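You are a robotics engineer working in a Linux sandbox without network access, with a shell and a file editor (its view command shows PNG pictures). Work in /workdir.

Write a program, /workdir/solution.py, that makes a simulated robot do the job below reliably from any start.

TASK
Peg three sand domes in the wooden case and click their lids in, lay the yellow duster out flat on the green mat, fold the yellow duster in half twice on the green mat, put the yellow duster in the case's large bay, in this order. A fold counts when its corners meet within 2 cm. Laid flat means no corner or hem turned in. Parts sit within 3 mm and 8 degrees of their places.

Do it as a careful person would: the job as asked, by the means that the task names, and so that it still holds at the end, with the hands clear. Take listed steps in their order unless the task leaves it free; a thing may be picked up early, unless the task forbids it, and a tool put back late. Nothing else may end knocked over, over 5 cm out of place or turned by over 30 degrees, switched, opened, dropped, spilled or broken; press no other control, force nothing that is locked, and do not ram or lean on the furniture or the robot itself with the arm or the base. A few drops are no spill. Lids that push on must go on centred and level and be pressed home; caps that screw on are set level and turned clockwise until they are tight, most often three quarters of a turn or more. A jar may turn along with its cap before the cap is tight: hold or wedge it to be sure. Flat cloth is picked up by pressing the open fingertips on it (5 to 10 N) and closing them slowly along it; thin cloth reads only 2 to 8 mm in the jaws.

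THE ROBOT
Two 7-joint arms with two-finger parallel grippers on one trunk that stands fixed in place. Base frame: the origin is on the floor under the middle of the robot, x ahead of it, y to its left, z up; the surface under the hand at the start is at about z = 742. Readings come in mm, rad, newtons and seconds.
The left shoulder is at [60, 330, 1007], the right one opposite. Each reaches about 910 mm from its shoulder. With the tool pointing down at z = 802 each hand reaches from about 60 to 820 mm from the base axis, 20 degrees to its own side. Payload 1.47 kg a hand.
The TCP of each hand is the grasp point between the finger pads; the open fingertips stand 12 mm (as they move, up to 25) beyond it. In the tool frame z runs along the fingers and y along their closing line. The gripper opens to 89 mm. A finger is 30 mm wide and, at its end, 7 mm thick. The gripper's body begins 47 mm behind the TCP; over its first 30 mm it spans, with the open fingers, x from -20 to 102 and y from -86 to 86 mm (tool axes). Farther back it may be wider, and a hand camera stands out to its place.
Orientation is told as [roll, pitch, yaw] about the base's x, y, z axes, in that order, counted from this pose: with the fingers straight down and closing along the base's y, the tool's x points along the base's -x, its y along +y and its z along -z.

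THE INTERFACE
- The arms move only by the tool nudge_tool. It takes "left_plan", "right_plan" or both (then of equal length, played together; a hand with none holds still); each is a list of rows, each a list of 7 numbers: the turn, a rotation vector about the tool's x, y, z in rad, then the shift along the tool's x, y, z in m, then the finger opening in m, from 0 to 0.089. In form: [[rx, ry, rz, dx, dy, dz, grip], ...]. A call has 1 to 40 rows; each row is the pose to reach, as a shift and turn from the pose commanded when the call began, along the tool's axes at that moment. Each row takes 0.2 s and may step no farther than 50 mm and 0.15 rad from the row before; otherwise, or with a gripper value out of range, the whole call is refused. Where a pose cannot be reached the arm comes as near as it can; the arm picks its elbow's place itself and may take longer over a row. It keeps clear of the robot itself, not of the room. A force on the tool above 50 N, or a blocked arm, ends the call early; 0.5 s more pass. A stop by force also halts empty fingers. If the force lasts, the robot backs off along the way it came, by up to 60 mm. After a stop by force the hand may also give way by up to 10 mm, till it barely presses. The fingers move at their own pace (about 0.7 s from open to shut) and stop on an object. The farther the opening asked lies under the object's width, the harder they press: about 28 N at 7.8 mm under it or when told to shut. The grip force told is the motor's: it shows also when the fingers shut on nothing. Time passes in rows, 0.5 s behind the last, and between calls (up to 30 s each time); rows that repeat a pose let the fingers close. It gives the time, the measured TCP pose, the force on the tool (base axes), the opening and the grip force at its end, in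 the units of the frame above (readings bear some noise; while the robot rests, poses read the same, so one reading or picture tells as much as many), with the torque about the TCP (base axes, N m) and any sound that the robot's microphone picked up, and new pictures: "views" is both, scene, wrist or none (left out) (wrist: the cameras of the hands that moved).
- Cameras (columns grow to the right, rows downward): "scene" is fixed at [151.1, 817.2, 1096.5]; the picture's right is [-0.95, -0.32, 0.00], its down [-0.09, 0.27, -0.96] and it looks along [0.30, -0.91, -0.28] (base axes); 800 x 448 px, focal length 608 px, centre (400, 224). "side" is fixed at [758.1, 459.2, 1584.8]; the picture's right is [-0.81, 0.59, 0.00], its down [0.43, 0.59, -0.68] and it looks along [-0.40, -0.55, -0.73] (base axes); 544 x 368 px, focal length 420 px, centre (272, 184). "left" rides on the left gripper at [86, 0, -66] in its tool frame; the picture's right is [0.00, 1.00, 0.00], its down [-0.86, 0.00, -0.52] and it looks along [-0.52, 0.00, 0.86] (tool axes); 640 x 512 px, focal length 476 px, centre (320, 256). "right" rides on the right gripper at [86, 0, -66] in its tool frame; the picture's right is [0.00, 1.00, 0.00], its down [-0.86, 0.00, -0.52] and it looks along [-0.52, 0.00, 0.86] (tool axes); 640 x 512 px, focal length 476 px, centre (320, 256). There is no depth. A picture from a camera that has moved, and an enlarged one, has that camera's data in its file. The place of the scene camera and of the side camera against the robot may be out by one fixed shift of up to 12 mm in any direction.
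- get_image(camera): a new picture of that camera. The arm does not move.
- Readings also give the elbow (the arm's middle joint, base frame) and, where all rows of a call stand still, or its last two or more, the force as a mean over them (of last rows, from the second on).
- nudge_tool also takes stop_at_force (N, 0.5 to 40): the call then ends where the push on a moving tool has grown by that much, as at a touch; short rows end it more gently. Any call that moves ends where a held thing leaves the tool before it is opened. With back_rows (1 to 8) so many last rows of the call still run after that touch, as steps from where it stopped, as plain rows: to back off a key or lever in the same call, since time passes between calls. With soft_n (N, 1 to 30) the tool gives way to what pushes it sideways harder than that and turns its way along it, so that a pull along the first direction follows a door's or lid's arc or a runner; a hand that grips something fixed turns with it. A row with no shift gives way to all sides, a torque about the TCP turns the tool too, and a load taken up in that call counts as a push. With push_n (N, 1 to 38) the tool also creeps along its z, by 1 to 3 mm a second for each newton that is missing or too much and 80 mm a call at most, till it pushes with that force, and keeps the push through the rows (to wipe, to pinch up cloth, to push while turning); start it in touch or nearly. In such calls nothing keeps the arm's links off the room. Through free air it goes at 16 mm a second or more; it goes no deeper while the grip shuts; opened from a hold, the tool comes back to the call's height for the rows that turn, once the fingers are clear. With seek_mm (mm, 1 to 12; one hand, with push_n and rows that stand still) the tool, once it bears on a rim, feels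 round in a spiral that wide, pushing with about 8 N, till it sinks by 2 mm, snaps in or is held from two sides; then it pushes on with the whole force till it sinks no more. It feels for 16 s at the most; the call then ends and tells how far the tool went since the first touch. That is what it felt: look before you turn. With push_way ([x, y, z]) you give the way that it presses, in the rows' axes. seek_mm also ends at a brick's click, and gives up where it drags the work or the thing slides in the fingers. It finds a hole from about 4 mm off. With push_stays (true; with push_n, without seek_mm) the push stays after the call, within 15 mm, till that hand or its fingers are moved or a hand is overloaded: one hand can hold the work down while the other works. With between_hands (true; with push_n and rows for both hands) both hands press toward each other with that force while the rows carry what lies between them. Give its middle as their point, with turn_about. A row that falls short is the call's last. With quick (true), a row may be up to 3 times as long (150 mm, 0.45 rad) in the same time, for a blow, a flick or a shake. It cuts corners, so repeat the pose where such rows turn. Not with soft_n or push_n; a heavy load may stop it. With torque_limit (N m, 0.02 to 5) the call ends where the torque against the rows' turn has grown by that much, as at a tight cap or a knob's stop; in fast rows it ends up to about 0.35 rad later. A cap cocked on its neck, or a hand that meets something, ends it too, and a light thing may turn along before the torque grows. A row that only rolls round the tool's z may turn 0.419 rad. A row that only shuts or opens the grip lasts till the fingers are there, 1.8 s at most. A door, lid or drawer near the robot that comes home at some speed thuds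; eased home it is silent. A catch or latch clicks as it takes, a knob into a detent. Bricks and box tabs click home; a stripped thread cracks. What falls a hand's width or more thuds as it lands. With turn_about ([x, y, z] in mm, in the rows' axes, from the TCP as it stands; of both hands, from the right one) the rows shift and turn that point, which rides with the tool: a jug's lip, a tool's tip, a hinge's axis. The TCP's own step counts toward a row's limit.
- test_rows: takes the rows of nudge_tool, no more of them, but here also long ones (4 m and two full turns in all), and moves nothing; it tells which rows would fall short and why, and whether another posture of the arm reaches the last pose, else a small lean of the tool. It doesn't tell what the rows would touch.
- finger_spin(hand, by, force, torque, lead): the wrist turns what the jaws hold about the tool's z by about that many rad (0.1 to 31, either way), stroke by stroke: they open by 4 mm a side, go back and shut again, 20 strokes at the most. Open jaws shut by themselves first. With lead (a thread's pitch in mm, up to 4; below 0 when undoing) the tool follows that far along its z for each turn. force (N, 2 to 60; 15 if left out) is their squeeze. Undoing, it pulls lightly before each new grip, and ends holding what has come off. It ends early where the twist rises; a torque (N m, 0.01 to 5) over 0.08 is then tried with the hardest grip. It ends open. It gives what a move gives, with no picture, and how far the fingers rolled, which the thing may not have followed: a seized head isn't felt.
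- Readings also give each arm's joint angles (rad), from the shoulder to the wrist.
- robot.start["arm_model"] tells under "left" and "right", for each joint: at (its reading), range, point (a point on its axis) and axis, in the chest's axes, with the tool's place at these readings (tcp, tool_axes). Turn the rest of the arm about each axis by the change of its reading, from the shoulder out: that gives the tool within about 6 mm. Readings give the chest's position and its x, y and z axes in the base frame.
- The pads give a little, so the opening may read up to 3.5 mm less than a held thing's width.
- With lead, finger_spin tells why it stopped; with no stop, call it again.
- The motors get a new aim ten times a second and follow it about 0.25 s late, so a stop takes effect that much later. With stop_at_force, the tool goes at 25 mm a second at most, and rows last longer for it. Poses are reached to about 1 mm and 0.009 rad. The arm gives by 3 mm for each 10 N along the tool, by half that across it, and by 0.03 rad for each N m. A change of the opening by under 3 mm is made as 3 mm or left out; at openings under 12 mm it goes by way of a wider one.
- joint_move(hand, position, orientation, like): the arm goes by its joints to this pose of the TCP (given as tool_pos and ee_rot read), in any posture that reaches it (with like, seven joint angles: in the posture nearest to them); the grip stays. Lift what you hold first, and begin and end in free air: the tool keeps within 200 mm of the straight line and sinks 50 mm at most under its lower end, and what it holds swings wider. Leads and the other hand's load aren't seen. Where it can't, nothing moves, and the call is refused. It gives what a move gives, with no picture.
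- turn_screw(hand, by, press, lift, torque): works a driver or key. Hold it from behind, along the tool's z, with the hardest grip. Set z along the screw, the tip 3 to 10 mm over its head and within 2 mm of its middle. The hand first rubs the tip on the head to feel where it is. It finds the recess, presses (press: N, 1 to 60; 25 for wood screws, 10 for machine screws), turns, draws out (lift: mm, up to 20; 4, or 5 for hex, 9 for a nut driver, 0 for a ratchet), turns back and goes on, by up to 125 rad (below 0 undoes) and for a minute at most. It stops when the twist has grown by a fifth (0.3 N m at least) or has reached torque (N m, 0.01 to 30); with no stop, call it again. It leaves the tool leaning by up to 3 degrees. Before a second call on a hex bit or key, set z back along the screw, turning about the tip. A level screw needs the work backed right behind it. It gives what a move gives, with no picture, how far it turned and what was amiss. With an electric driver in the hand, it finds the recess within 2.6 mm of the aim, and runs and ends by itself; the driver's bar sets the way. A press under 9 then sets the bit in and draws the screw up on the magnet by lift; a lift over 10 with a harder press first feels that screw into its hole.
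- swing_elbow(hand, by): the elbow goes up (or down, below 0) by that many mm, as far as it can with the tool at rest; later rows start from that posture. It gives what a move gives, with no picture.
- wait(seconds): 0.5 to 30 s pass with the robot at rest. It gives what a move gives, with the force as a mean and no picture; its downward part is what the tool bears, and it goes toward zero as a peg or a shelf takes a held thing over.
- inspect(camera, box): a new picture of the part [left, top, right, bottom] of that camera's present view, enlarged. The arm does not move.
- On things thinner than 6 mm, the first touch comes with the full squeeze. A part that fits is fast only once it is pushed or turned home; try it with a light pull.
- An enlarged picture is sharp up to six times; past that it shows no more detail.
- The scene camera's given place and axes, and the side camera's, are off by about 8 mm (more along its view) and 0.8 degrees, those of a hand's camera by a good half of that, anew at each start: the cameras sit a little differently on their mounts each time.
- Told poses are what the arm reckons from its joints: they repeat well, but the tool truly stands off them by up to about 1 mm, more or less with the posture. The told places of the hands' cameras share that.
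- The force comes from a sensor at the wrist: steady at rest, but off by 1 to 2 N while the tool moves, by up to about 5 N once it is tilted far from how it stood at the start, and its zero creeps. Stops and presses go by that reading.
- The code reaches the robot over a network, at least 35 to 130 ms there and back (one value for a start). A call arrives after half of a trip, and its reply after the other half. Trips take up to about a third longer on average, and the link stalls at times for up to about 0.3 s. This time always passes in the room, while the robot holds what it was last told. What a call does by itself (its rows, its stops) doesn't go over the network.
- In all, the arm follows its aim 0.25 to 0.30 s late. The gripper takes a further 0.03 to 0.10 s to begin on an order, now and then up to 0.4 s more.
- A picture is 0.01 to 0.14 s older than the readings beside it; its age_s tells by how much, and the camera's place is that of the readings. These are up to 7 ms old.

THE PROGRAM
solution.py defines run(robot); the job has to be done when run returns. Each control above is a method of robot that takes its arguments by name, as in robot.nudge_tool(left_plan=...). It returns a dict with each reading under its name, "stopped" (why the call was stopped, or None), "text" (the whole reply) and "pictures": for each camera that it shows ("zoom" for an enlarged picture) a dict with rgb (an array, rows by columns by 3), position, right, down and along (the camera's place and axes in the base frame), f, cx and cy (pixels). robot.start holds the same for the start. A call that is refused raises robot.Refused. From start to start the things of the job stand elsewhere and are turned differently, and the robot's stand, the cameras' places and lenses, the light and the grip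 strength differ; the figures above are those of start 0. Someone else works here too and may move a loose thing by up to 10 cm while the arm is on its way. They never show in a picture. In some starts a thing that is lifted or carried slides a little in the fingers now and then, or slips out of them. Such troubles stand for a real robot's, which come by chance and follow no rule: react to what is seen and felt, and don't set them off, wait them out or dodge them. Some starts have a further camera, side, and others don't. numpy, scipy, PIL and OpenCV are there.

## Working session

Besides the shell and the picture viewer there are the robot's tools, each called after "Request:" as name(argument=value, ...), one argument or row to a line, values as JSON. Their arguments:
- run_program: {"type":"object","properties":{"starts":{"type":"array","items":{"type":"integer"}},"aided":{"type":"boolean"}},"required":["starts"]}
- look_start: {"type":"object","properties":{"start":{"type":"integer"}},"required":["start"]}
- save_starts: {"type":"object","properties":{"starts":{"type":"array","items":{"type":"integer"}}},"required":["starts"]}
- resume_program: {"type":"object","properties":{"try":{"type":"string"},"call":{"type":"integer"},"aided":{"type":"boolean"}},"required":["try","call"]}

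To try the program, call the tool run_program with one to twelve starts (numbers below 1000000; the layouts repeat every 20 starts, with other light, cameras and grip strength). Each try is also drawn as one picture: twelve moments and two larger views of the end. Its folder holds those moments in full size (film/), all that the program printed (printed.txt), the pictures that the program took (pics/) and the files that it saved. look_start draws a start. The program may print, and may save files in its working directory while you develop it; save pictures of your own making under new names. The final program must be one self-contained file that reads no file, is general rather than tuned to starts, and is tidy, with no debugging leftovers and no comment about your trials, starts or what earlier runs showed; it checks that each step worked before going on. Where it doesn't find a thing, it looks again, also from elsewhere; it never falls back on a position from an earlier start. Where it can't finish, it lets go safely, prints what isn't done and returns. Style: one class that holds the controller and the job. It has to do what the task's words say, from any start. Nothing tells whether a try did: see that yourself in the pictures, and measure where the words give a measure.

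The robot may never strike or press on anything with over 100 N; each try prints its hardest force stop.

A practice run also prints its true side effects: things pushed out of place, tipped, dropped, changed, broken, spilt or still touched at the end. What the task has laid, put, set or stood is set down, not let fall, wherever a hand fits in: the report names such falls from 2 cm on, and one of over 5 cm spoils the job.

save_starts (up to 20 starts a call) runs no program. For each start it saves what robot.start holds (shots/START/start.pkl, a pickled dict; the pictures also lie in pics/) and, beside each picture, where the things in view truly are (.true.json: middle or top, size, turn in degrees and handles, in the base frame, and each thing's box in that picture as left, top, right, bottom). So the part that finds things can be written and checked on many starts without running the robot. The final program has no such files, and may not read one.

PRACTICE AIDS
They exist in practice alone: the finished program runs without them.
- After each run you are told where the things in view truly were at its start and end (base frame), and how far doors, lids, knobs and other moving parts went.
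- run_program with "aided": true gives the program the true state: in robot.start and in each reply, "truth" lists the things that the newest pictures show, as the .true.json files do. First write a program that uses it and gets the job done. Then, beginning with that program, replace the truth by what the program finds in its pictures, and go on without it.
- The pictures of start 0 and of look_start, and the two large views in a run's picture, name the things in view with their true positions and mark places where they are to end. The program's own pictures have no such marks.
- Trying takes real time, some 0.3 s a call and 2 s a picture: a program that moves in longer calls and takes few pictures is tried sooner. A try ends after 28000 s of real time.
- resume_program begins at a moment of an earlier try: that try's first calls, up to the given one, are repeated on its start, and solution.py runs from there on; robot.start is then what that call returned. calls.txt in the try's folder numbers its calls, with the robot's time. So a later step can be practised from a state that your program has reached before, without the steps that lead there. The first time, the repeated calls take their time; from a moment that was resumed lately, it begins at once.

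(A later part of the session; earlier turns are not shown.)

View /workdir/tmp/b.png

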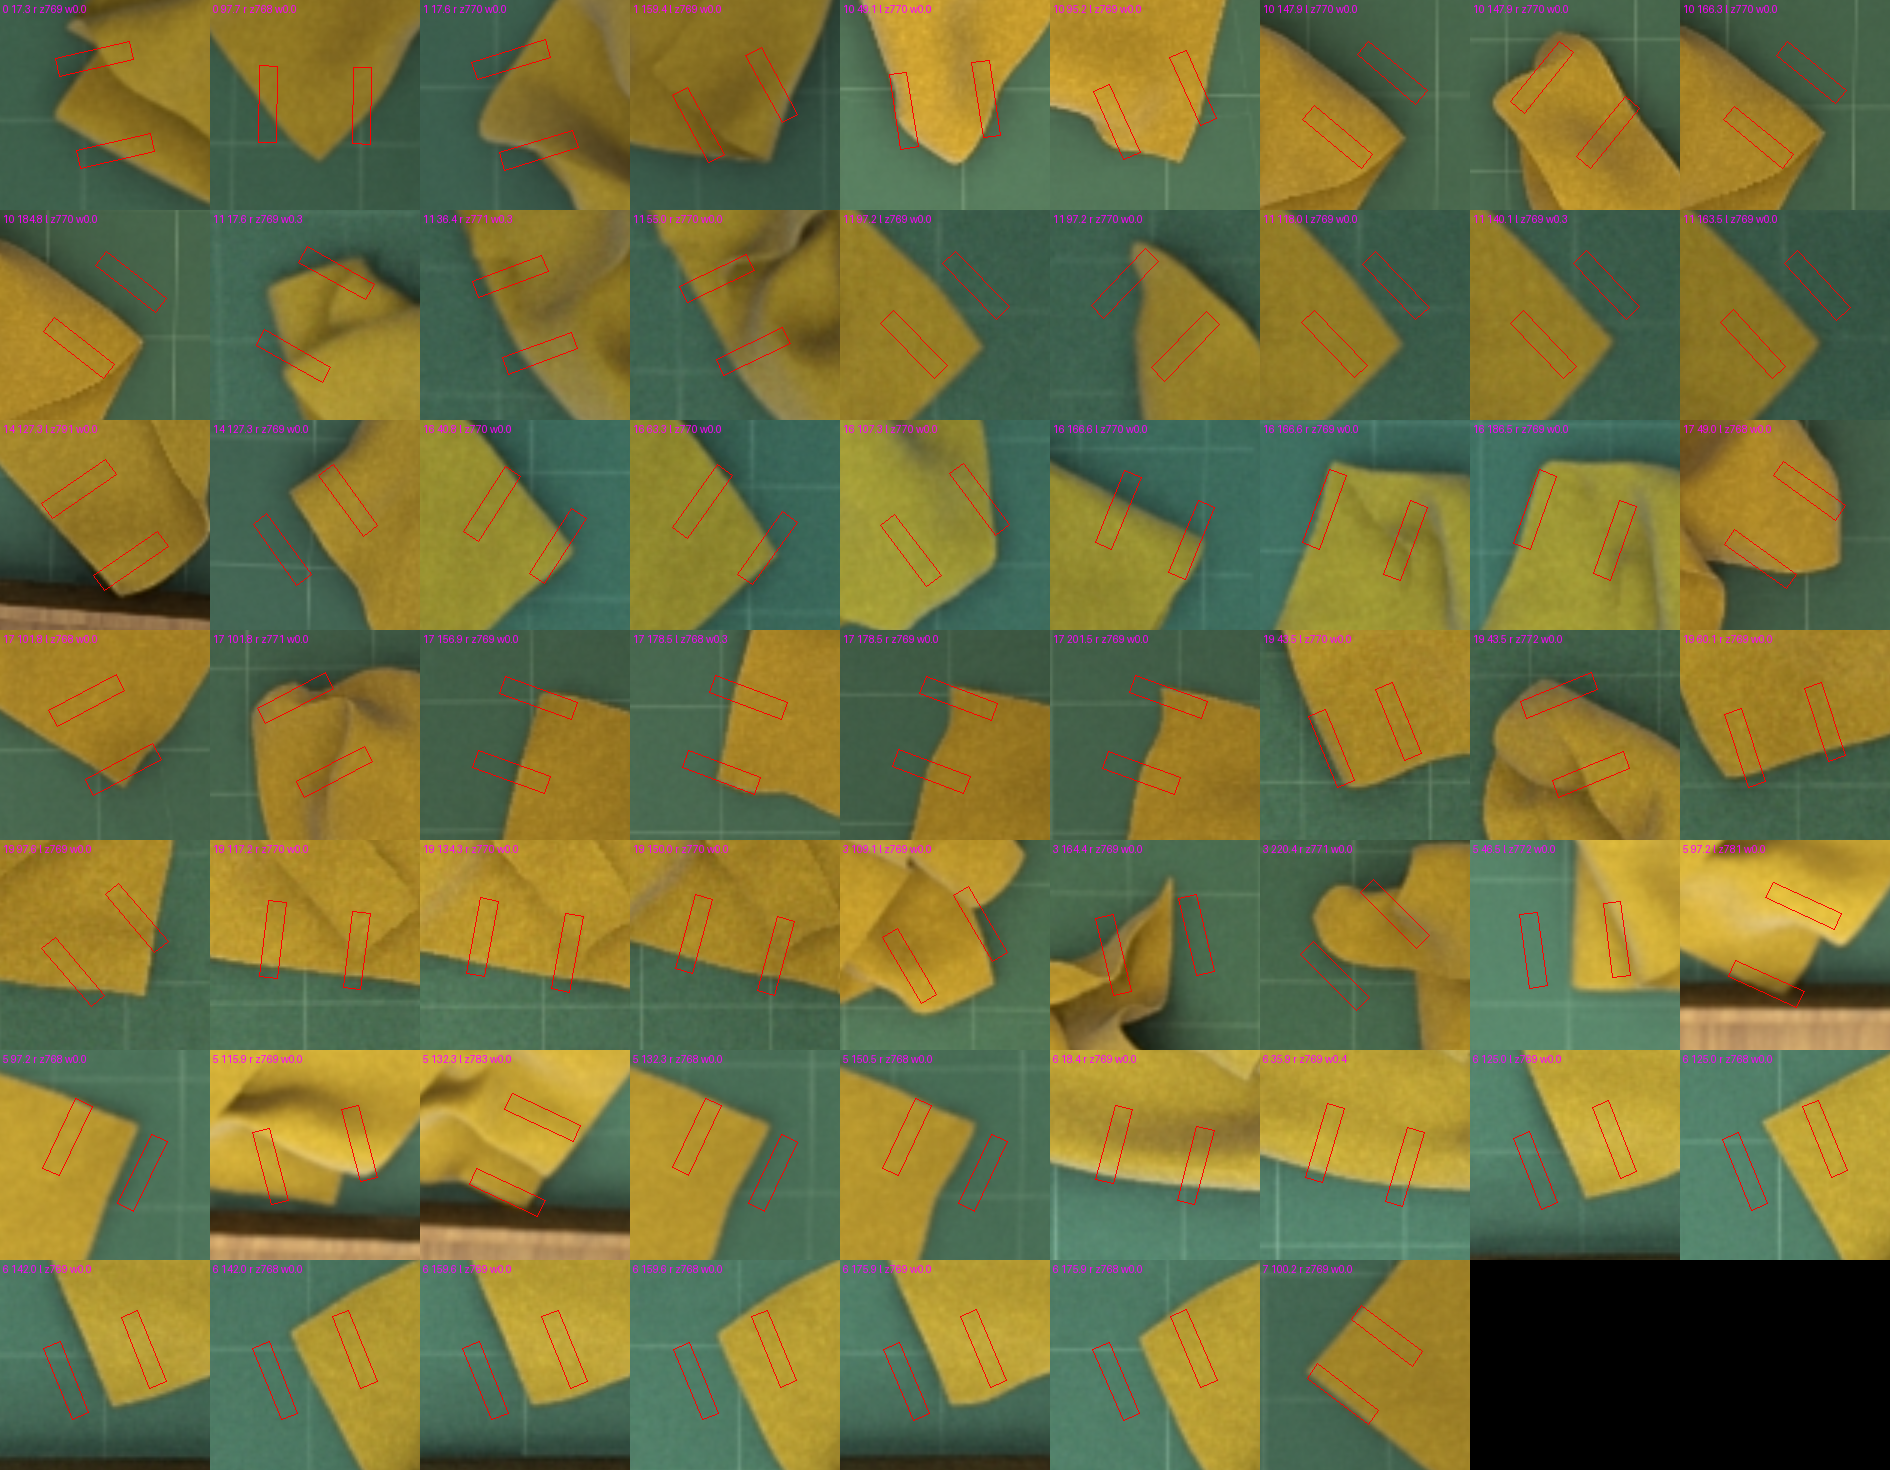

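View /workdir/tmp/a.png

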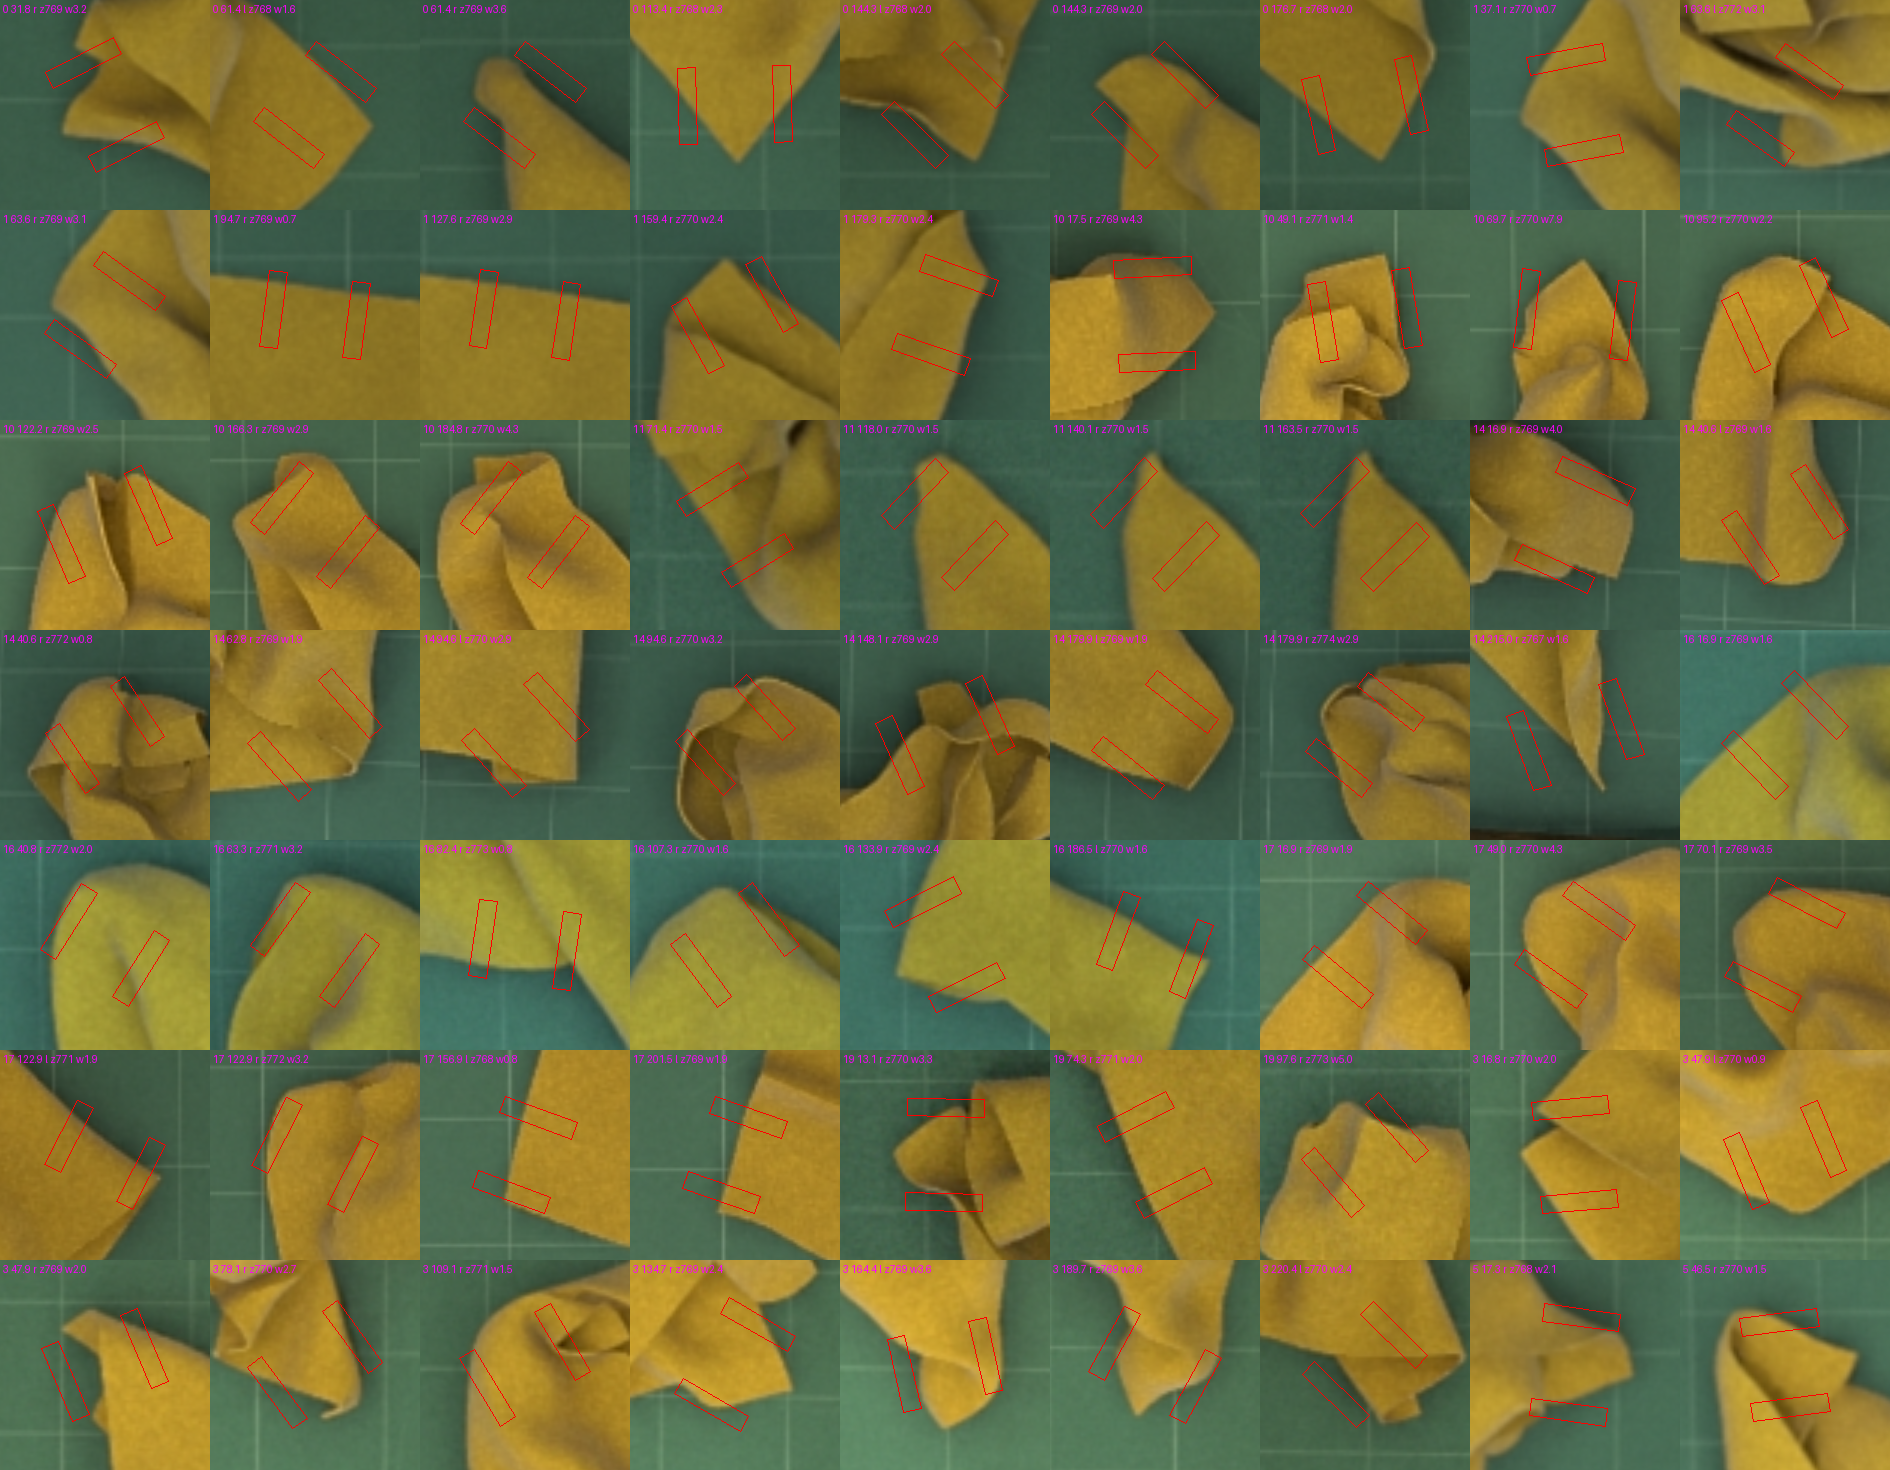

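```bash
cd /workdir && ls && cat tools/build.sh && wc -l src/* && cat src/a_head.py src/b_motion.py
```

```text
base.py
cloth1.py
exp1.py
exp2.py
exp3.py
exp4.py
exp5.py
pics
runs
shots
solution.py
src
start0
tmp
tools
#!/bin/bash
# build.sh experiment-file
cd /workdir/src; cat a_head.py b_motion.py c_vision.py $(ls d_*.py 2>/dev/null) e_cloth.py z_debug.py $1 > ../solution.py; python3 -c "import ast;ast.parse(open('/workdir/solution.py').read())"
  109 src/a_head.py
  215 src/b_motion.py
  101 src/c_vision.py
  376 src/e_cloth.py
   38 src/x_cloth.py
   27 src/z_debug.py
  866 total
"""Pegs three domes in the case, clicks their lids in, then flattens, folds and stows the duster.

Lengths are in mm and angles in rad, in the base frame. A hand's attitude is (yaw, lean x, lean y):
the fingers point from straight down towards (lean x, lean y) by that vector's length.
"""
import itertools
import json, time  #dbg
from types import SimpleNamespace

import cv2
import numpy as np
from PIL import Image  #dbg
from scipy.optimize import least_squares
from scipy.spatial.transform import Rotation

HANDS = ('left', 'right')
TABLE = 742.0
DOWN = np.diag([-1.0, 1.0, -1.0])
UP = np.array([0.0, 0.0, 1.0])
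CAMERA, CAMERA_TILT = np.array([86.0, 0.0, -66.0]), 0.544
FINGERTIP = np.array([0.0, 0.0, 25.0])
UPPER_ARM, FOREARM = 297.7, 351.2
# Balls that enclose a hand (tool axes), and the radii of those along its arm from the wrist back.
HAND_BALLS = np.array([[0, 0, 5, 22], [0, 0, -60, 48], [80, 0, -70, 34], [0, 0, -125, 48], [0, 0, -190, 50],
                       [0, 0, -247, 62]], float)
RADII = np.r_[HAND_BALLS[:, 3], 75, 60, 65, 90, 65]
HAND_EDGES = np.array([[102, 28, -47], [102, -28, -47], [104, 0, -80], [-20, 62, -47], [-20, -62, -47],
                       [20, 62, -47], [20, -62, -47], [-45, 0, -95]], float)
LEANS = np.array([v for v in itertools.product(np.arange(-20, 21) * 0.05, repeat=2) if np.hypot(*v) < 1.03])

CASE_HALF = np.array([152.0, 115.0])
BAY_OFFSET, BAY_HALF, CASE_FLOOR, CASE_TOP = 37.0, 109.0, 748.0, 766.0


class Trouble(Exception):
    """A step did not go as planned."""


def unit(v):
    v = np.asarray(v, float)
    return v / np.maximum(np.linalg.norm(v, axis=-1, keepdims=True), 1e-9)


def norm(v):
    return np.linalg.norm(v, axis=-1)


def wrap(angle, period=2 * np.pi):
    return (angle + period / 2) % period - period / 2


def heading(angle):
    return np.array([np.cos(angle), np.sin(angle)])


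def bearing(v):
    return np.arctan2(v[..., 1], v[..., 0])


def perp(v):
    return np.array([-v[1], v[0]])


def cross(a, b):
    return a[..., 0] * b[..., 1] - a[..., 1] * b[..., 0]


def at(xy, z):
    return np.array([xy[0], xy[1], z], float)


def axes_of(attitude):
    """The tool's axes (columns) for one attitude or an array of them."""
    o = np.asarray(attitude, float)
    zero = np.zeros_like(o[..., 0])
    lean = Rotation.from_rotvec(np.stack([o[..., 2], -o[..., 1], zero], -1))
    return (lean * Rotation.from_rotvec(np.stack([zero, zero, o[..., 0]], -1))).as_matrix() @ DOWN


def attitude_of(axes, yaw_near):
    lean = unit(axes[:2, 2]) * np.arccos(np.clip(-axes[2, 2], -1, 1))
    upright = Rotation.from_rotvec([-lean[1], lean[0], 0]).as_matrix() @ axes
    return np.array([yaw_near + wrap(bearing(-upright[:2, 0]) - yaw_near), *lean])


def angle_between(axes_a, axes_b):
    return Rotation.from_matrix(axes_a.T @ axes_b).magnitude()


def project(pic, points):
    d = np.asarray(points, float) - pic['position']
    depth = np.maximum(d @ pic['along'], 1e-3)
    return np.stack([pic['cx'] + pic['f'] * (d @ pic['right']) / depth,
                     pic['cy'] + pic['f'] * (d @ pic['down']) / depth], -1)


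def rays(pic, pixels):
    uv = np.asarray(pixels, float)
    return pic['along'] + ((uv[..., :1] - pic['cx']) * pic['right'] + (uv[..., 1:] - pic['cy']) * pic['down']) / pic['f']


def on_plane(pic, pixels, z):
    d = rays(pic, pixels)
    return pic['position'] + d * (z - pic['position'][2]) / d[..., 2:]


class Job:
    """The controller of both arms and the job that it does."""

    def __init__(self, robot):
        self.robot = robot
        self.reply = robot.start
        model = self.reply['arm_model']
        self.shoulder = {h: np.add(self.reply['chest position'], model[h]['point'][0]) for h in HANDS}
        self.sense = {h: np.sign(model[h]['axis'][0][2]) for h in HANDS}
        self.place, self.attitude, self.grip = {}, {}, {}
        for h in HANDS:
            self.sync(h, rewind=True)
            self.grip[h] = 0.0 if self.read(h, 'finger_force') > 3 else min(89.0, float(self.read(h, 'width')))
        self.wall = self.shoulder['right'][1] - 160
        self.case = None
        self.side = 320.0
        self.truth, self.shots, self.t0 = robot.start.get('truth'), 0, time.time()  #dbg

    # ------------------------------------------------------------------ the arms' geometry

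    def read(self, hand, name):
        return np.array(self.reply[f'{hand}_{name}'], float)

    def easy_yaw(self, hand, place):
        """The yaw that leaves the last joint in the middle of its range."""
        return bearing(np.asarray(place)[:2] - self.shoulder[hand][:2]) - np.pi

    def arm(self, hand, places, attitudes):
        """Where the arm lies for an array of tool poses, with its elbow up."""
        shoulder, axes = self.shoulder[hand], axes_of(attitudes)
        z = axes[..., 2]
        hand_balls = places[:, None] + HAND_BALLS[:, :3] @ axes.transpose(0, 2, 1)
        flange = hand_balls[:, -1]
        offset = unit((flange - shoulder) * [1, 1, 0])
        for _ in range(3):
            offset = unit(offset - z * (offset * z).sum(1, keepdims=True))
            wrist = flange - 76 * offset
            span, out = norm(wrist - shoulder), unit((wrist - shoulder) * [1, 1, 0])
            rise = np.arcsin((wrist - shoulder)[:, 2] / span) + np.arccos(
                np.clip((UPPER_ARM ** 2 + span ** 2 - FOREARM ** 2) / (2 * UPPER_ARM * span), -1, 1))
            elbow = shoulder + UPPER_ARM * (out * np.cos(rise)[:, None] + UP * np.sin(rise)[:, None])
            dip = np.arctan2((wrist - elbow)[:, 2], ((wrist - elbow) * out).sum(1)) - 0.222
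            forearm = out * np.cos(dip)[:, None] + UP * np.sin(dip)[:, None]
            bend = np.arctan2((z * out).sum(1) * np.sin(dip) - z[:, 2] * np.cos(dip), (z * forearm).sum(1))
            offset = np.where(bend[:, None] > 0.15, forearm, out)
        offset = unit(flange - wrist)
        guess = bearing(places - shoulder) - np.pi - attitudes[:, 0]
        roll = guess + wrap(np.arctan2(-(offset * axes[..., 1]).sum(1), (offset * axes[..., 0]).sum(1)) - guess)
        links = [wrist, (2 * wrist + elbow) / 3, (wrist + 2 * elbow) / 3, elbow, (elbow + shoulder) / 2]
        return SimpleNamespace(axes=axes, balls=np.concatenate([hand_balls, np.stack(links, 1)], 1), wrist=wrist,
                               elbow=elbow, out=out, span=span, bend=bend, roll=roll)

    def wall_shortfall(self, hand, arm):
        """By how much the arm comes too near the wall beside the table."""
        ahead = ((arm.elbow - self.shoulder[hand]) * arm.out).sum(1)
        swung = self.shoulder[hand][1] + 0.6 * np.minimum(ahead - 52, 0) + 52 * arm.out[:, 1]
        nearest = np.min([(arm.balls[:, :6, 1] - RADII[:6]).min(1) - 25, arm.wrist[:, 1] - 152,
                          np.minimum(arm.elbow[:, 1], swung) - 152], 0)
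        return np.maximum(self.wall - nearest, 0)

    def misfit(self, hand, places, attitudes):
        """Zero for tool poses that the arm reaches clear of the room, else about the mm that it lacks."""
        arm = self.arm(hand, places, attitudes)
        edges = places[:, None] + HAND_EDGES @ arm.axes.transpose(0, 2, 1)
        lacks = [arm.span - 625, 190 - arm.span, 100 * (0.25 - arm.bend), 100 * (abs(arm.roll) - 2.8),
                 (self.ground(edges[..., :2], 15) + 8 - edges[..., 2]).max(1)]
        return np.maximum(lacks, 0).sum(0) + self.wall_shortfall(hand, arm)

    def ground(self, xy, margin):
        """The height of what stands at these places: the mat, the case's rim or its domes."""
        if self.case is None:
            return np.full(xy.shape[:-1], TABLE)
        local = self.in_case(xy)
        inside = (abs(local) < CASE_HALF + margin).all(-1)
        domes = (abs(local - [-112, 0]) < np.array([21, 91]) + margin).all(-1)
        return np.where(domes, 792.0, np.where(inside, CASE_TOP, TABLE))

    def in_case(self, xy):
        ahead = heading(self.case[2])
        return (np.asarray(xy) - self.case[:2]) @ np.stack([ahead, perp(ahead)], 1)

    def from_case(self, x, y):
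        ahead = heading(self.case[2])
        return self.case[:2] + x * ahead + y * perp(ahead)

    def best_pose(self, hand, tip, yaw, lean=(0, 0), leans=LEANS, flat=True):
        """The pose that fits and leans most nearly as asked, with the fingertips (flat: their lowest edge) at tip."""
        for options in (np.array([lean], float), leans):
            attitudes = np.c_[np.full(len(options), yaw), options]
            axes = axes_of(attitudes)
            places = tip - axes @ FINGERTIP + flat * UP * (15 * abs(axes[:, 2, :1]) + 5 * abs(axes[:, 2, 1:2]))
            lack = self.misfit(hand, places, attitudes)
            cost = norm(options - lean) + 0.1 * lack
            k = np.argmin(cost)
            if lack[k] == 0:
                break
        return SimpleNamespace(place=places[k], attitude=attitudes[k], lack=lack[k], cost=cost[k])

    def arms_gap(self, left, right):
        a, b = (self.arm(h, p.place[None], p.attitude[None]).balls[0] for h, p in zip(HANDS, (left, right)))
        return (norm(a[:, None] - b) - RADII[:, None] - RADII).min()

    # ------------------------------------------------------------------ motion

    def sync(self, hand, rewind=False):
        """Takes the measured pose for the commanded one; with rewind, the yaw's whole turns come from the joints."""
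        self.place[hand] = self.read(hand, 'tool_pos')
        if rewind:
            yaw = self.easy_yaw(hand, self.place[hand]) - self.sense[hand] * self.read(hand, 'joint angles')[6]
        else:
            yaw = self.attitude[hand][0]
        self.attitude[hand] = attitude_of(self.tool_axes(hand), yaw)

    def tool_axes(self, hand):
        return Rotation.from_euler('xyz', self.read(hand, 'ee_rot')).as_matrix() @ DOWN

    def fingertip(self, hand):
        return self.place[hand] + axes_of(self.attitude[hand]) @ FINGERTIP

    def play(self, ways, step=45.0, hold=0, **options):
        """Takes the hands through their waypoints (place, attitude, opening; None keeps a value) together."""
        turn = 0.13
        if options.get('quick'):
            step, turn = 90.0, 0.33
        now = {h: (self.place[h], self.attitude[h], self.grip[h]) for h in ways}
        poses = {h: [] for h in ways}
        for points in zip(*ways.values()):
            goal = {h: [old if new is None else np.array(new, float) for old, new in zip(now[h], point)]
                    for h, point in zip(ways, points)}
            rows = max(1, *(int(np.ceil(max(norm(goal[h][0] - now[h][0]) / step,
                                            1.08 * norm(goal[h][1] - now[h][1]) / turn))) for h in ways))
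            for h, s in itertools.product(ways, np.arange(1, rows + 1) / rows):
                poses[h].append((now[h][0] + s * (goal[h][0] - now[h][0]), now[h][1] + s * (goal[h][1] - now[h][1]),
                                 float(goal[h][2])))
            now = goal
        for h in ways:
            poses[h] += poses[h][-1:] * hold
        for first in range(0, max(map(len, poses.values())), 40):
            self.nudge({h: poses[h][first:first + 40] for h in ways}, options)
            if self.reply['stopped']:
                if 'stop_at_force' in options:
                    return
                raise Trouble(self.reply['stopped'])

    def nudge(self, poses, options):
        plans = {}
        for h, rows in poses.items():
            back = axes_of(self.attitude[h]).T
            plans[h + '_plan'] = [[*map(float, Rotation.from_matrix(back @ axes_of(o)).as_rotvec()),
                                   *map(float, back @ (p - self.place[h]) / 1000), g / 1000] for p, o, g in rows]
        self.reply = self.robot.nudge_tool(**plans, **options)
        self.watch()  #dbg
        worst = 0
        for h, rows in poses.items():
            self.place[h], self.attitude[h], self.grip[h] = rows[-1]
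            off = norm(self.place[h] - self.read(h, 'tool_pos'))
            turned = angle_between(axes_of(self.attitude[h]), self.tool_axes(h))
            felt = self.reply['stopped'] or 'push_n' in options
            if felt or off > 1.5 or turned > 0.02:
                if not felt and (off > 6 or turned > 0.03): self.log('short', h, round(off, 1), round(turned, 3), self.notes())  #dbg
                self.sync(h)
            worst = max(worst, 0 if felt else off + 100 * turned)
        if worst > 30:
            raise Trouble('a hand fell short of its aim')

    def shift(self, hands, by, grip=None, **options):
        self.play({h: [(self.place[h] + by, None, grip)] for h in hands}, **options)

    def travel(self, goals, height=0.0):
        """Brings hands to (place, attitude, opening) through free air, no lower than height on the way."""
        ways = {}
        for h, (place, attitude, grip) in goals.items():
            start, end = (at(p, max(p[2], height)) for p in (self.place[h], place))
            ways[h] = []
            for s in (0, 1 / 3, 2 / 3, 1):
                p, o = start + s * (end - start), self.attitude[h] + s * (attitude - self.attitude[h])
                pose = self.best_pose(h, p + axes_of(o) @ FINGERTIP, o[0], o[1:], flat=False)
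                aside = self.wall_shortfall(h, self.arm(h, pose.place[None], pose.attitude[None]))[0]
                ways[h].append((pose.place + [0, aside, 0], pose.attitude, grip if s else None))
            ways[h].append((place, attitude, grip))
        if all(place[2] >= height for place, _, _ in goals.values()):
            ways = {h: way[:3] + way[4:] for h, way in ways.items()}
        if all(self.place[h][2] >= height for h in goals):
            ways = {h: way[1:] for h, way in ways.items()}
        self.play(ways, quick=True, hold=1)

    def posture(self, hand, place, attitude):
        """Goes to a pose by the joints, ending with the elbow up and the shoulder half turned."""
        arm = self.arm(hand, place[None], attitude[None])
        way, sense = bearing(arm.out[0]), self.sense[hand]
        first = 0.5 * way + 0.1 if hand == 'right' else way
        like = [sense * first, 0.0, sense * (way - first), 2.0, 0.0, 1.2, sense * arm.roll[0]]
        angles = Rotation.from_matrix(axes_of(attitude) @ DOWN).as_euler('xyz')
        self.reply = self.robot.joint_move(hand=hand, position=place.tolist(), orientation=angles.tolist(),
                                           like=[float(q) for q in like])
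        self.watch()  #dbg
        self.sync(hand, rewind=True)
        if self.reply['stopped']:
            raise Trouble(self.reply['stopped'])

    def view_pose(self, hand, aim, distance, yaw, tilt=0.0):
        """The pose that fits and has the camera look at aim from that far, as nearly as it can from straight above
        (or tilted by so much, with the tool more upright)."""
        lean = (tilt - CAMERA_TILT) * heading(yaw)
        attitudes = np.c_[np.full(len(LEANS) + 1, yaw), np.r_[[lean], LEANS]]
        axes = axes_of(attitudes)
        places = aim - axes @ (CAMERA + distance * np.array([-np.sin(CAMERA_TILT), 0, np.cos(CAMERA_TILT)]))
        k = np.argmin(norm(attitudes[:, 1:] - lean) + 0.1 * self.misfit(hand, places, attitudes))
        return places[k], attitudes[k]

    def picture(self, camera, name=None):
        reply = self.robot.get_image(camera=camera)
        pic = {k: np.asarray(v) if k == 'rgb' else np.asarray(v, float) for k, v in reply['pictures'][camera].items()
               if k in ('rgb', 'position', 'right', 'down', 'along', 'f', 'cx', 'cy')}
        self.truth = reply.get('truth', self.truth)  #dbg
        if name: self.keep(pic, name + '_' + camera)  #dbg
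        return pic
```

```bash
cd /workdir && cat src/c_vision.py src/z_debug.py src/x_cloth.py
```

```text
    # ------------------------------------------------------------------ pictures

    @staticmethod
    def tints(pic, blur=1.0):
        """How much redder and bluer than the mat each pixel is, and its log brightness against the mat's."""
        log = np.log(cv2.GaussianBlur(pic['rgb'].astype(np.float32), (0, 0), blur) + 3)
        red, blue = log[..., 0] - log[..., 1], log[..., 2] - log[..., 1]
        lit = log[..., 1] > np.log(35)
        mat = lit & (red < np.percentile(red[lit], 4) + 0.12)
        return red - np.median(red[mat]), blue - np.median(blue[mat]), log[..., 1] - np.median(log[..., 1][mat])

    def duster_mask(self, pic):
        red, blue, _ = self.tints(pic)
        yellow = ((blue < -0.33) & (red > 0.25) & (red < 0.62 - 0.08 * blue)).astype(np.uint8)
        count, labels = cv2.connectedComponents(cv2.morphologyEx(yellow, cv2.MORPH_OPEN, np.ones((6, 6), np.uint8)))
        deep = np.bincount(labels[(blue < -0.65) & (labels > 0)], minlength=count)
        if deep.max() < 300:
            return None
        mask = (labels == deep.argmax()).astype(np.uint8)
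        rim = yellow | ((blue < -0.08) & (red > 0.42) & (red < 0.6))
        for _ in range(7):
            mask = cv2.dilate(mask, np.ones((3, 3), np.uint8)) & rim
        return cv2.morphologyEx(mask, cv2.MORPH_CLOSE, np.ones((3, 3), np.uint8))

    def duster_shape(self, pic, z=TABLE + 2):
        """The duster's outline seen from above, in steps of 2 mm anticlockwise, with its tips."""
        mask = self.duster_mask(pic)
        if mask is None:
            return None
        pixels = max(cv2.findContours(mask, cv2.RETR_EXTERNAL, cv2.CHAIN_APPROX_NONE)[0], key=cv2.contourArea)[:, 0]
        points = on_plane(pic, pixels, z)[:, :2]
        points = sum(np.roll(points, k, 0) for k in (-1, 0, 1)) / 3
        area = cv2.contourArea(points.astype(np.float32), True)
        ring = np.r_[points, points[:1]][::1 if area > 0 else -1]
        run = np.r_[0, np.cumsum(norm(np.diff(ring, axis=0)))]
        line = np.stack([np.interp(np.arange(0, run[-1] - 1, 2.0), run, ring[:, k]) for k in (0, 1)], 1)
        cut = ~self.in_view(pic, pixels)
        return SimpleNamespace(line=line, area=abs(area), centre=line.mean(0), tips=self.tips(line),
                               cut=points[cut].mean(0) if cut.sum() > 3 else None)

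    @staticmethod
    def in_view(pic, pixels):
        """Which pixels of a hand camera lie clear of the picture's border and of the open fingers."""
        height, width = pic['rgb'].shape[:2]
        u, v = pixels[..., 0], pixels[..., 1]
        x, y = abs(u - pic['cx']) / pic['f'], (v - pic['cy']) / pic['f']
        return (u > 1) & (v > 1) & (u < width - 2) & (v < height - 2) & ~((y > 0.225) & (x > np.maximum(0.46 - 0.35 * (y - 0.225), 0.39)))

    @staticmethod
    def tips(line):
        """The outline's sharp bends, each with its two straight edges and how well it passes for a real corner."""
        count = len(line)
        before, after = np.roll(line, 14, 0) - line, np.roll(line, -14, 0) - line
        angles = np.arctan2(cross(after, before), (before * after).sum(1)) % (2 * np.pi)
        least = np.min([np.roll(angles, k) for k in range(-8, 9)], 0)
        found = []
        for i in np.flatnonzero((angles < 2.4) & (angles <= least)):
            edges = []
            for way in (1, -1):
                points = line[(i + way * np.arange(3, min(170, count // 2))) % count]
                n = 8
                while n < len(points) and abs(cross(points[:n] - points[0], unit(points[n] - points[0]))).max() < 2.5 + 0.02 * n:
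                    n += 1
                near = points[:max(8, min(n - 4, 35))]
                along = np.linalg.svd(near - near.mean(0))[2][0]
                edges.append(SimpleNamespace(through=near.mean(0), length=2.0 * n + 4, points=points,
                                             along=along * np.sign(along @ (near[-1] - near[0]))))
            a, b = edges
            angle = np.arctan2(cross(a.along, b.along), a.along @ b.along) % (2 * np.pi)
            corner = line[i]
            if abs(angle - np.pi / 2) < 0.7:
                corner = a.through + a.along * cross(b.through - a.through, b.along) / cross(a.along, b.along)
            blunt = norm(line - corner).min()
            real = (np.exp(-((angle - np.pi / 2) / 0.22) ** 2 - (max(blunt - 3, 0) / 4) ** 2)
                    * min(1, min(a.length, b.length) / 60))
            found.append(SimpleNamespace(index=i, point=line[i], corner=corner, angle=angles[i], edges=edges, real=real,
                                         blunt=blunt, inward=unit(unit(before[i]) + unit(after[i]))))
        return found

    def square_of(self, shape):
        """The four-sided figure that the outline follows: its corners, and how far the outline leaves it."""
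        corners = cv2.boxPoints(cv2.minAreaRect(shape.line.astype(np.float32))).astype(float)
        corners = corners[::1 if cross(corners[1] - corners[0], corners[2] - corners[1]) > 0 else -1]
        for _ in range(2):
            along = unit(np.roll(corners, -1, 0) - corners)
            inside = cross(along, shape.line[:, None] - corners)
            sides = []
            for k in range(4):
                points = shape.line[abs(inside).argmin(1) == k]
                if len(points) < 20:
                    return None
                x = cv2.fitLine(points.astype(np.float32), cv2.DIST_HUBER, 0, 0.01, 0.01)[:, 0].astype(float)
                sides.append((x[2:], x[:2]))
            if any(abs(cross(sides[k - 1][1], sides[k][1])) < 0.5 for k in range(4)):
                return None
            corners = np.array([p + u * cross(q - p, v) / cross(u, v) for (p, u), (q, v) in zip(sides, np.roll(sides, 1, 0))])
        inside = cross(unit(np.roll(corners, -1, 0) - corners), shape.line[:, None] - corners)
        return SimpleNamespace(corners=corners, centre=corners.mean(0), sides=norm(np.roll(corners, -1, 0) - corners),
                               wavy=abs(inside).min(1).max(), blunt=norm(shape.line[:, None] - corners).min(0),
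                               skew=abs(norm(corners[0] - corners[2]) - norm(corners[1] - corners[3])))

    def log(self, *a):
        print('%6.1f' % self.reply['t'], *a)
    def notes(self):
        return [l[:200] for l in self.reply['text'].split('\n') if not l.startswith(('left_', 'right_', 'chest', 't:', 'truth', 'stops so', 'hardest', 'left joints', 'right joints', 'stopped in'))]
    def say(self, tag, hands):
        self.log(tag, ' | '.join('%s %s o%s F%s w%s ff%s' % (h[0], self.read(h, 'tool_pos').tolist(), np.round(self.attitude[h], 2).tolist(), self.read(h, 'wrist_force').tolist(), self.read(h, 'width'), self.read(h, 'finger_force')) for h in hands), *self.notes())
    def watch(self):
        r = self.reply
        with open('track.txt', 'a') as f:
            f.write(json.dumps({k: (np.asarray(v).tolist() if k != 'text' else [l for l in v.split('\n') if not l.startswith(('left_', 'right_', 'chest', 't:', 'truth'))]) for k, v in r.items() if k not in ('pictures', 'truth')}) + '\n')
        if r['stopped']: self.log('STOPPED', r['stopped'], self.notes())
        if self.read('right', 'elbow')[1] < self.wall + 140: self.log('ELBOW', self.read('right', 'elbow'), self.read('right', 'joint angles'))
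    def keep(self, pic, name):
        self.shots += 1
        name = 'p%02d_%s' % (self.shots, name)
        Image.fromarray(np.asarray(pic['rgb'])).save(name + '.png')
        d = {k: np.asarray(v).tolist() for k, v in pic.items() if k != 'rgb'}; d['truth'] = self.truth
        json.dump(d, open(name + '.json', 'w'))
    def thing(self, name):
        found = [t for t in self.truth or [] if t['name'] == name]
        return found[0] if found else None
    def cloth_truth(self):
        d = self.thing('yellow duster')
        if d:
            c = np.array(d['own_corners'])
            self.log('  TRUE corners', np.round(c).astype(int).tolist(), 'open', d['lies_open'], 'top', d['top_z'], 'dist', [int(norm(c[i] - c[j])) for i, j in ((0, 1), (1, 2), (2, 3), (3, 0), (0, 2), (1, 3))])

    def cloth_test(self):
        c = self.thing('wooden case')['centre']
        self.case = np.array([c[0], c[1], 0.0]); self.wall = c[1] - 690
        self.near_x = max(c[0] - 191 + 25, 310 + 0.6 * max(0, self.wall + 595)); self.left_y = c[1] - 145; self.mat_x = c[0] - 191
        seed = int(self.read('right', 'tool_pos').sum() * 10)
        self.random = np.random.default_rng(seed)
        pick = lambda *v: v[self.random.integers(len(v))]
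        self.mode = dict(close=pick('push', 'plain'), hem=pick('A', 'A', 'B', 'C'), smooth=pick(True, False), film=True, rounds=8, open=pick(22, 28), force=pick(6, 10),
                         stow=pick((8, 30, 1), (8, 30, 0), (22, 30, 0)))
        self.log(self.mode)
        self.posture('left', *self.rest_pose('left')[:2])
        self.posture('right', *self.view_pose('right', at([self.near_x + 160, c[1] - 345], TABLE), 560, -1.5 * np.pi))
        square = self.flatten()
        if square is None: return self.log('NOT FLAT')
        self.log('FLAT'); self.side = square.sides.mean()
        try:
            self.first_fold(square)
            shape = self.find_duster('fold1'); self.lies_flat(shape)
            pass
            spine = self.second_fold(self.square_of(shape))
            shape = self.find_duster('fold2'); self.lies_flat(shape)
            self.stow(self.square_of(shape), spine)
            self.travel({'left': self.rest_pose('left'), 'right': (*self.view_pose('right', at([c[0] + 37, c[1] - 30], TABLE), 400, -1.5 * np.pi), 89)}, 860)
            self.picture('right', 'stowed'); self.cloth_truth()
        except Trouble as t:
            self.log('TROUBLE', t); self.let_go()


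def run(robot):
    import traceback, io, contextlib
    job = Job(robot)
    with open('log.txt', 'w') as f, contextlib.redirect_stdout(f):
        try:
            job.cloth_test()
        except Exception:
            print(traceback.format_exc())
    lines = open('log.txt').read().split('\n')
    print(' '.join(l.split()[1] + ':' + l.split()[3] if 'ROUND' in l else l[7:50] for l in lines if any(k in l for k in ('ROUND', 'FLAT', 'TROUBLE', 'STOPPED', 'ELBOW')) and 'force' not in l)[-420:].replace('ROUND:', ''), lines[-2][:150], 'real %.0f' % (time.time() - job.t0))
```

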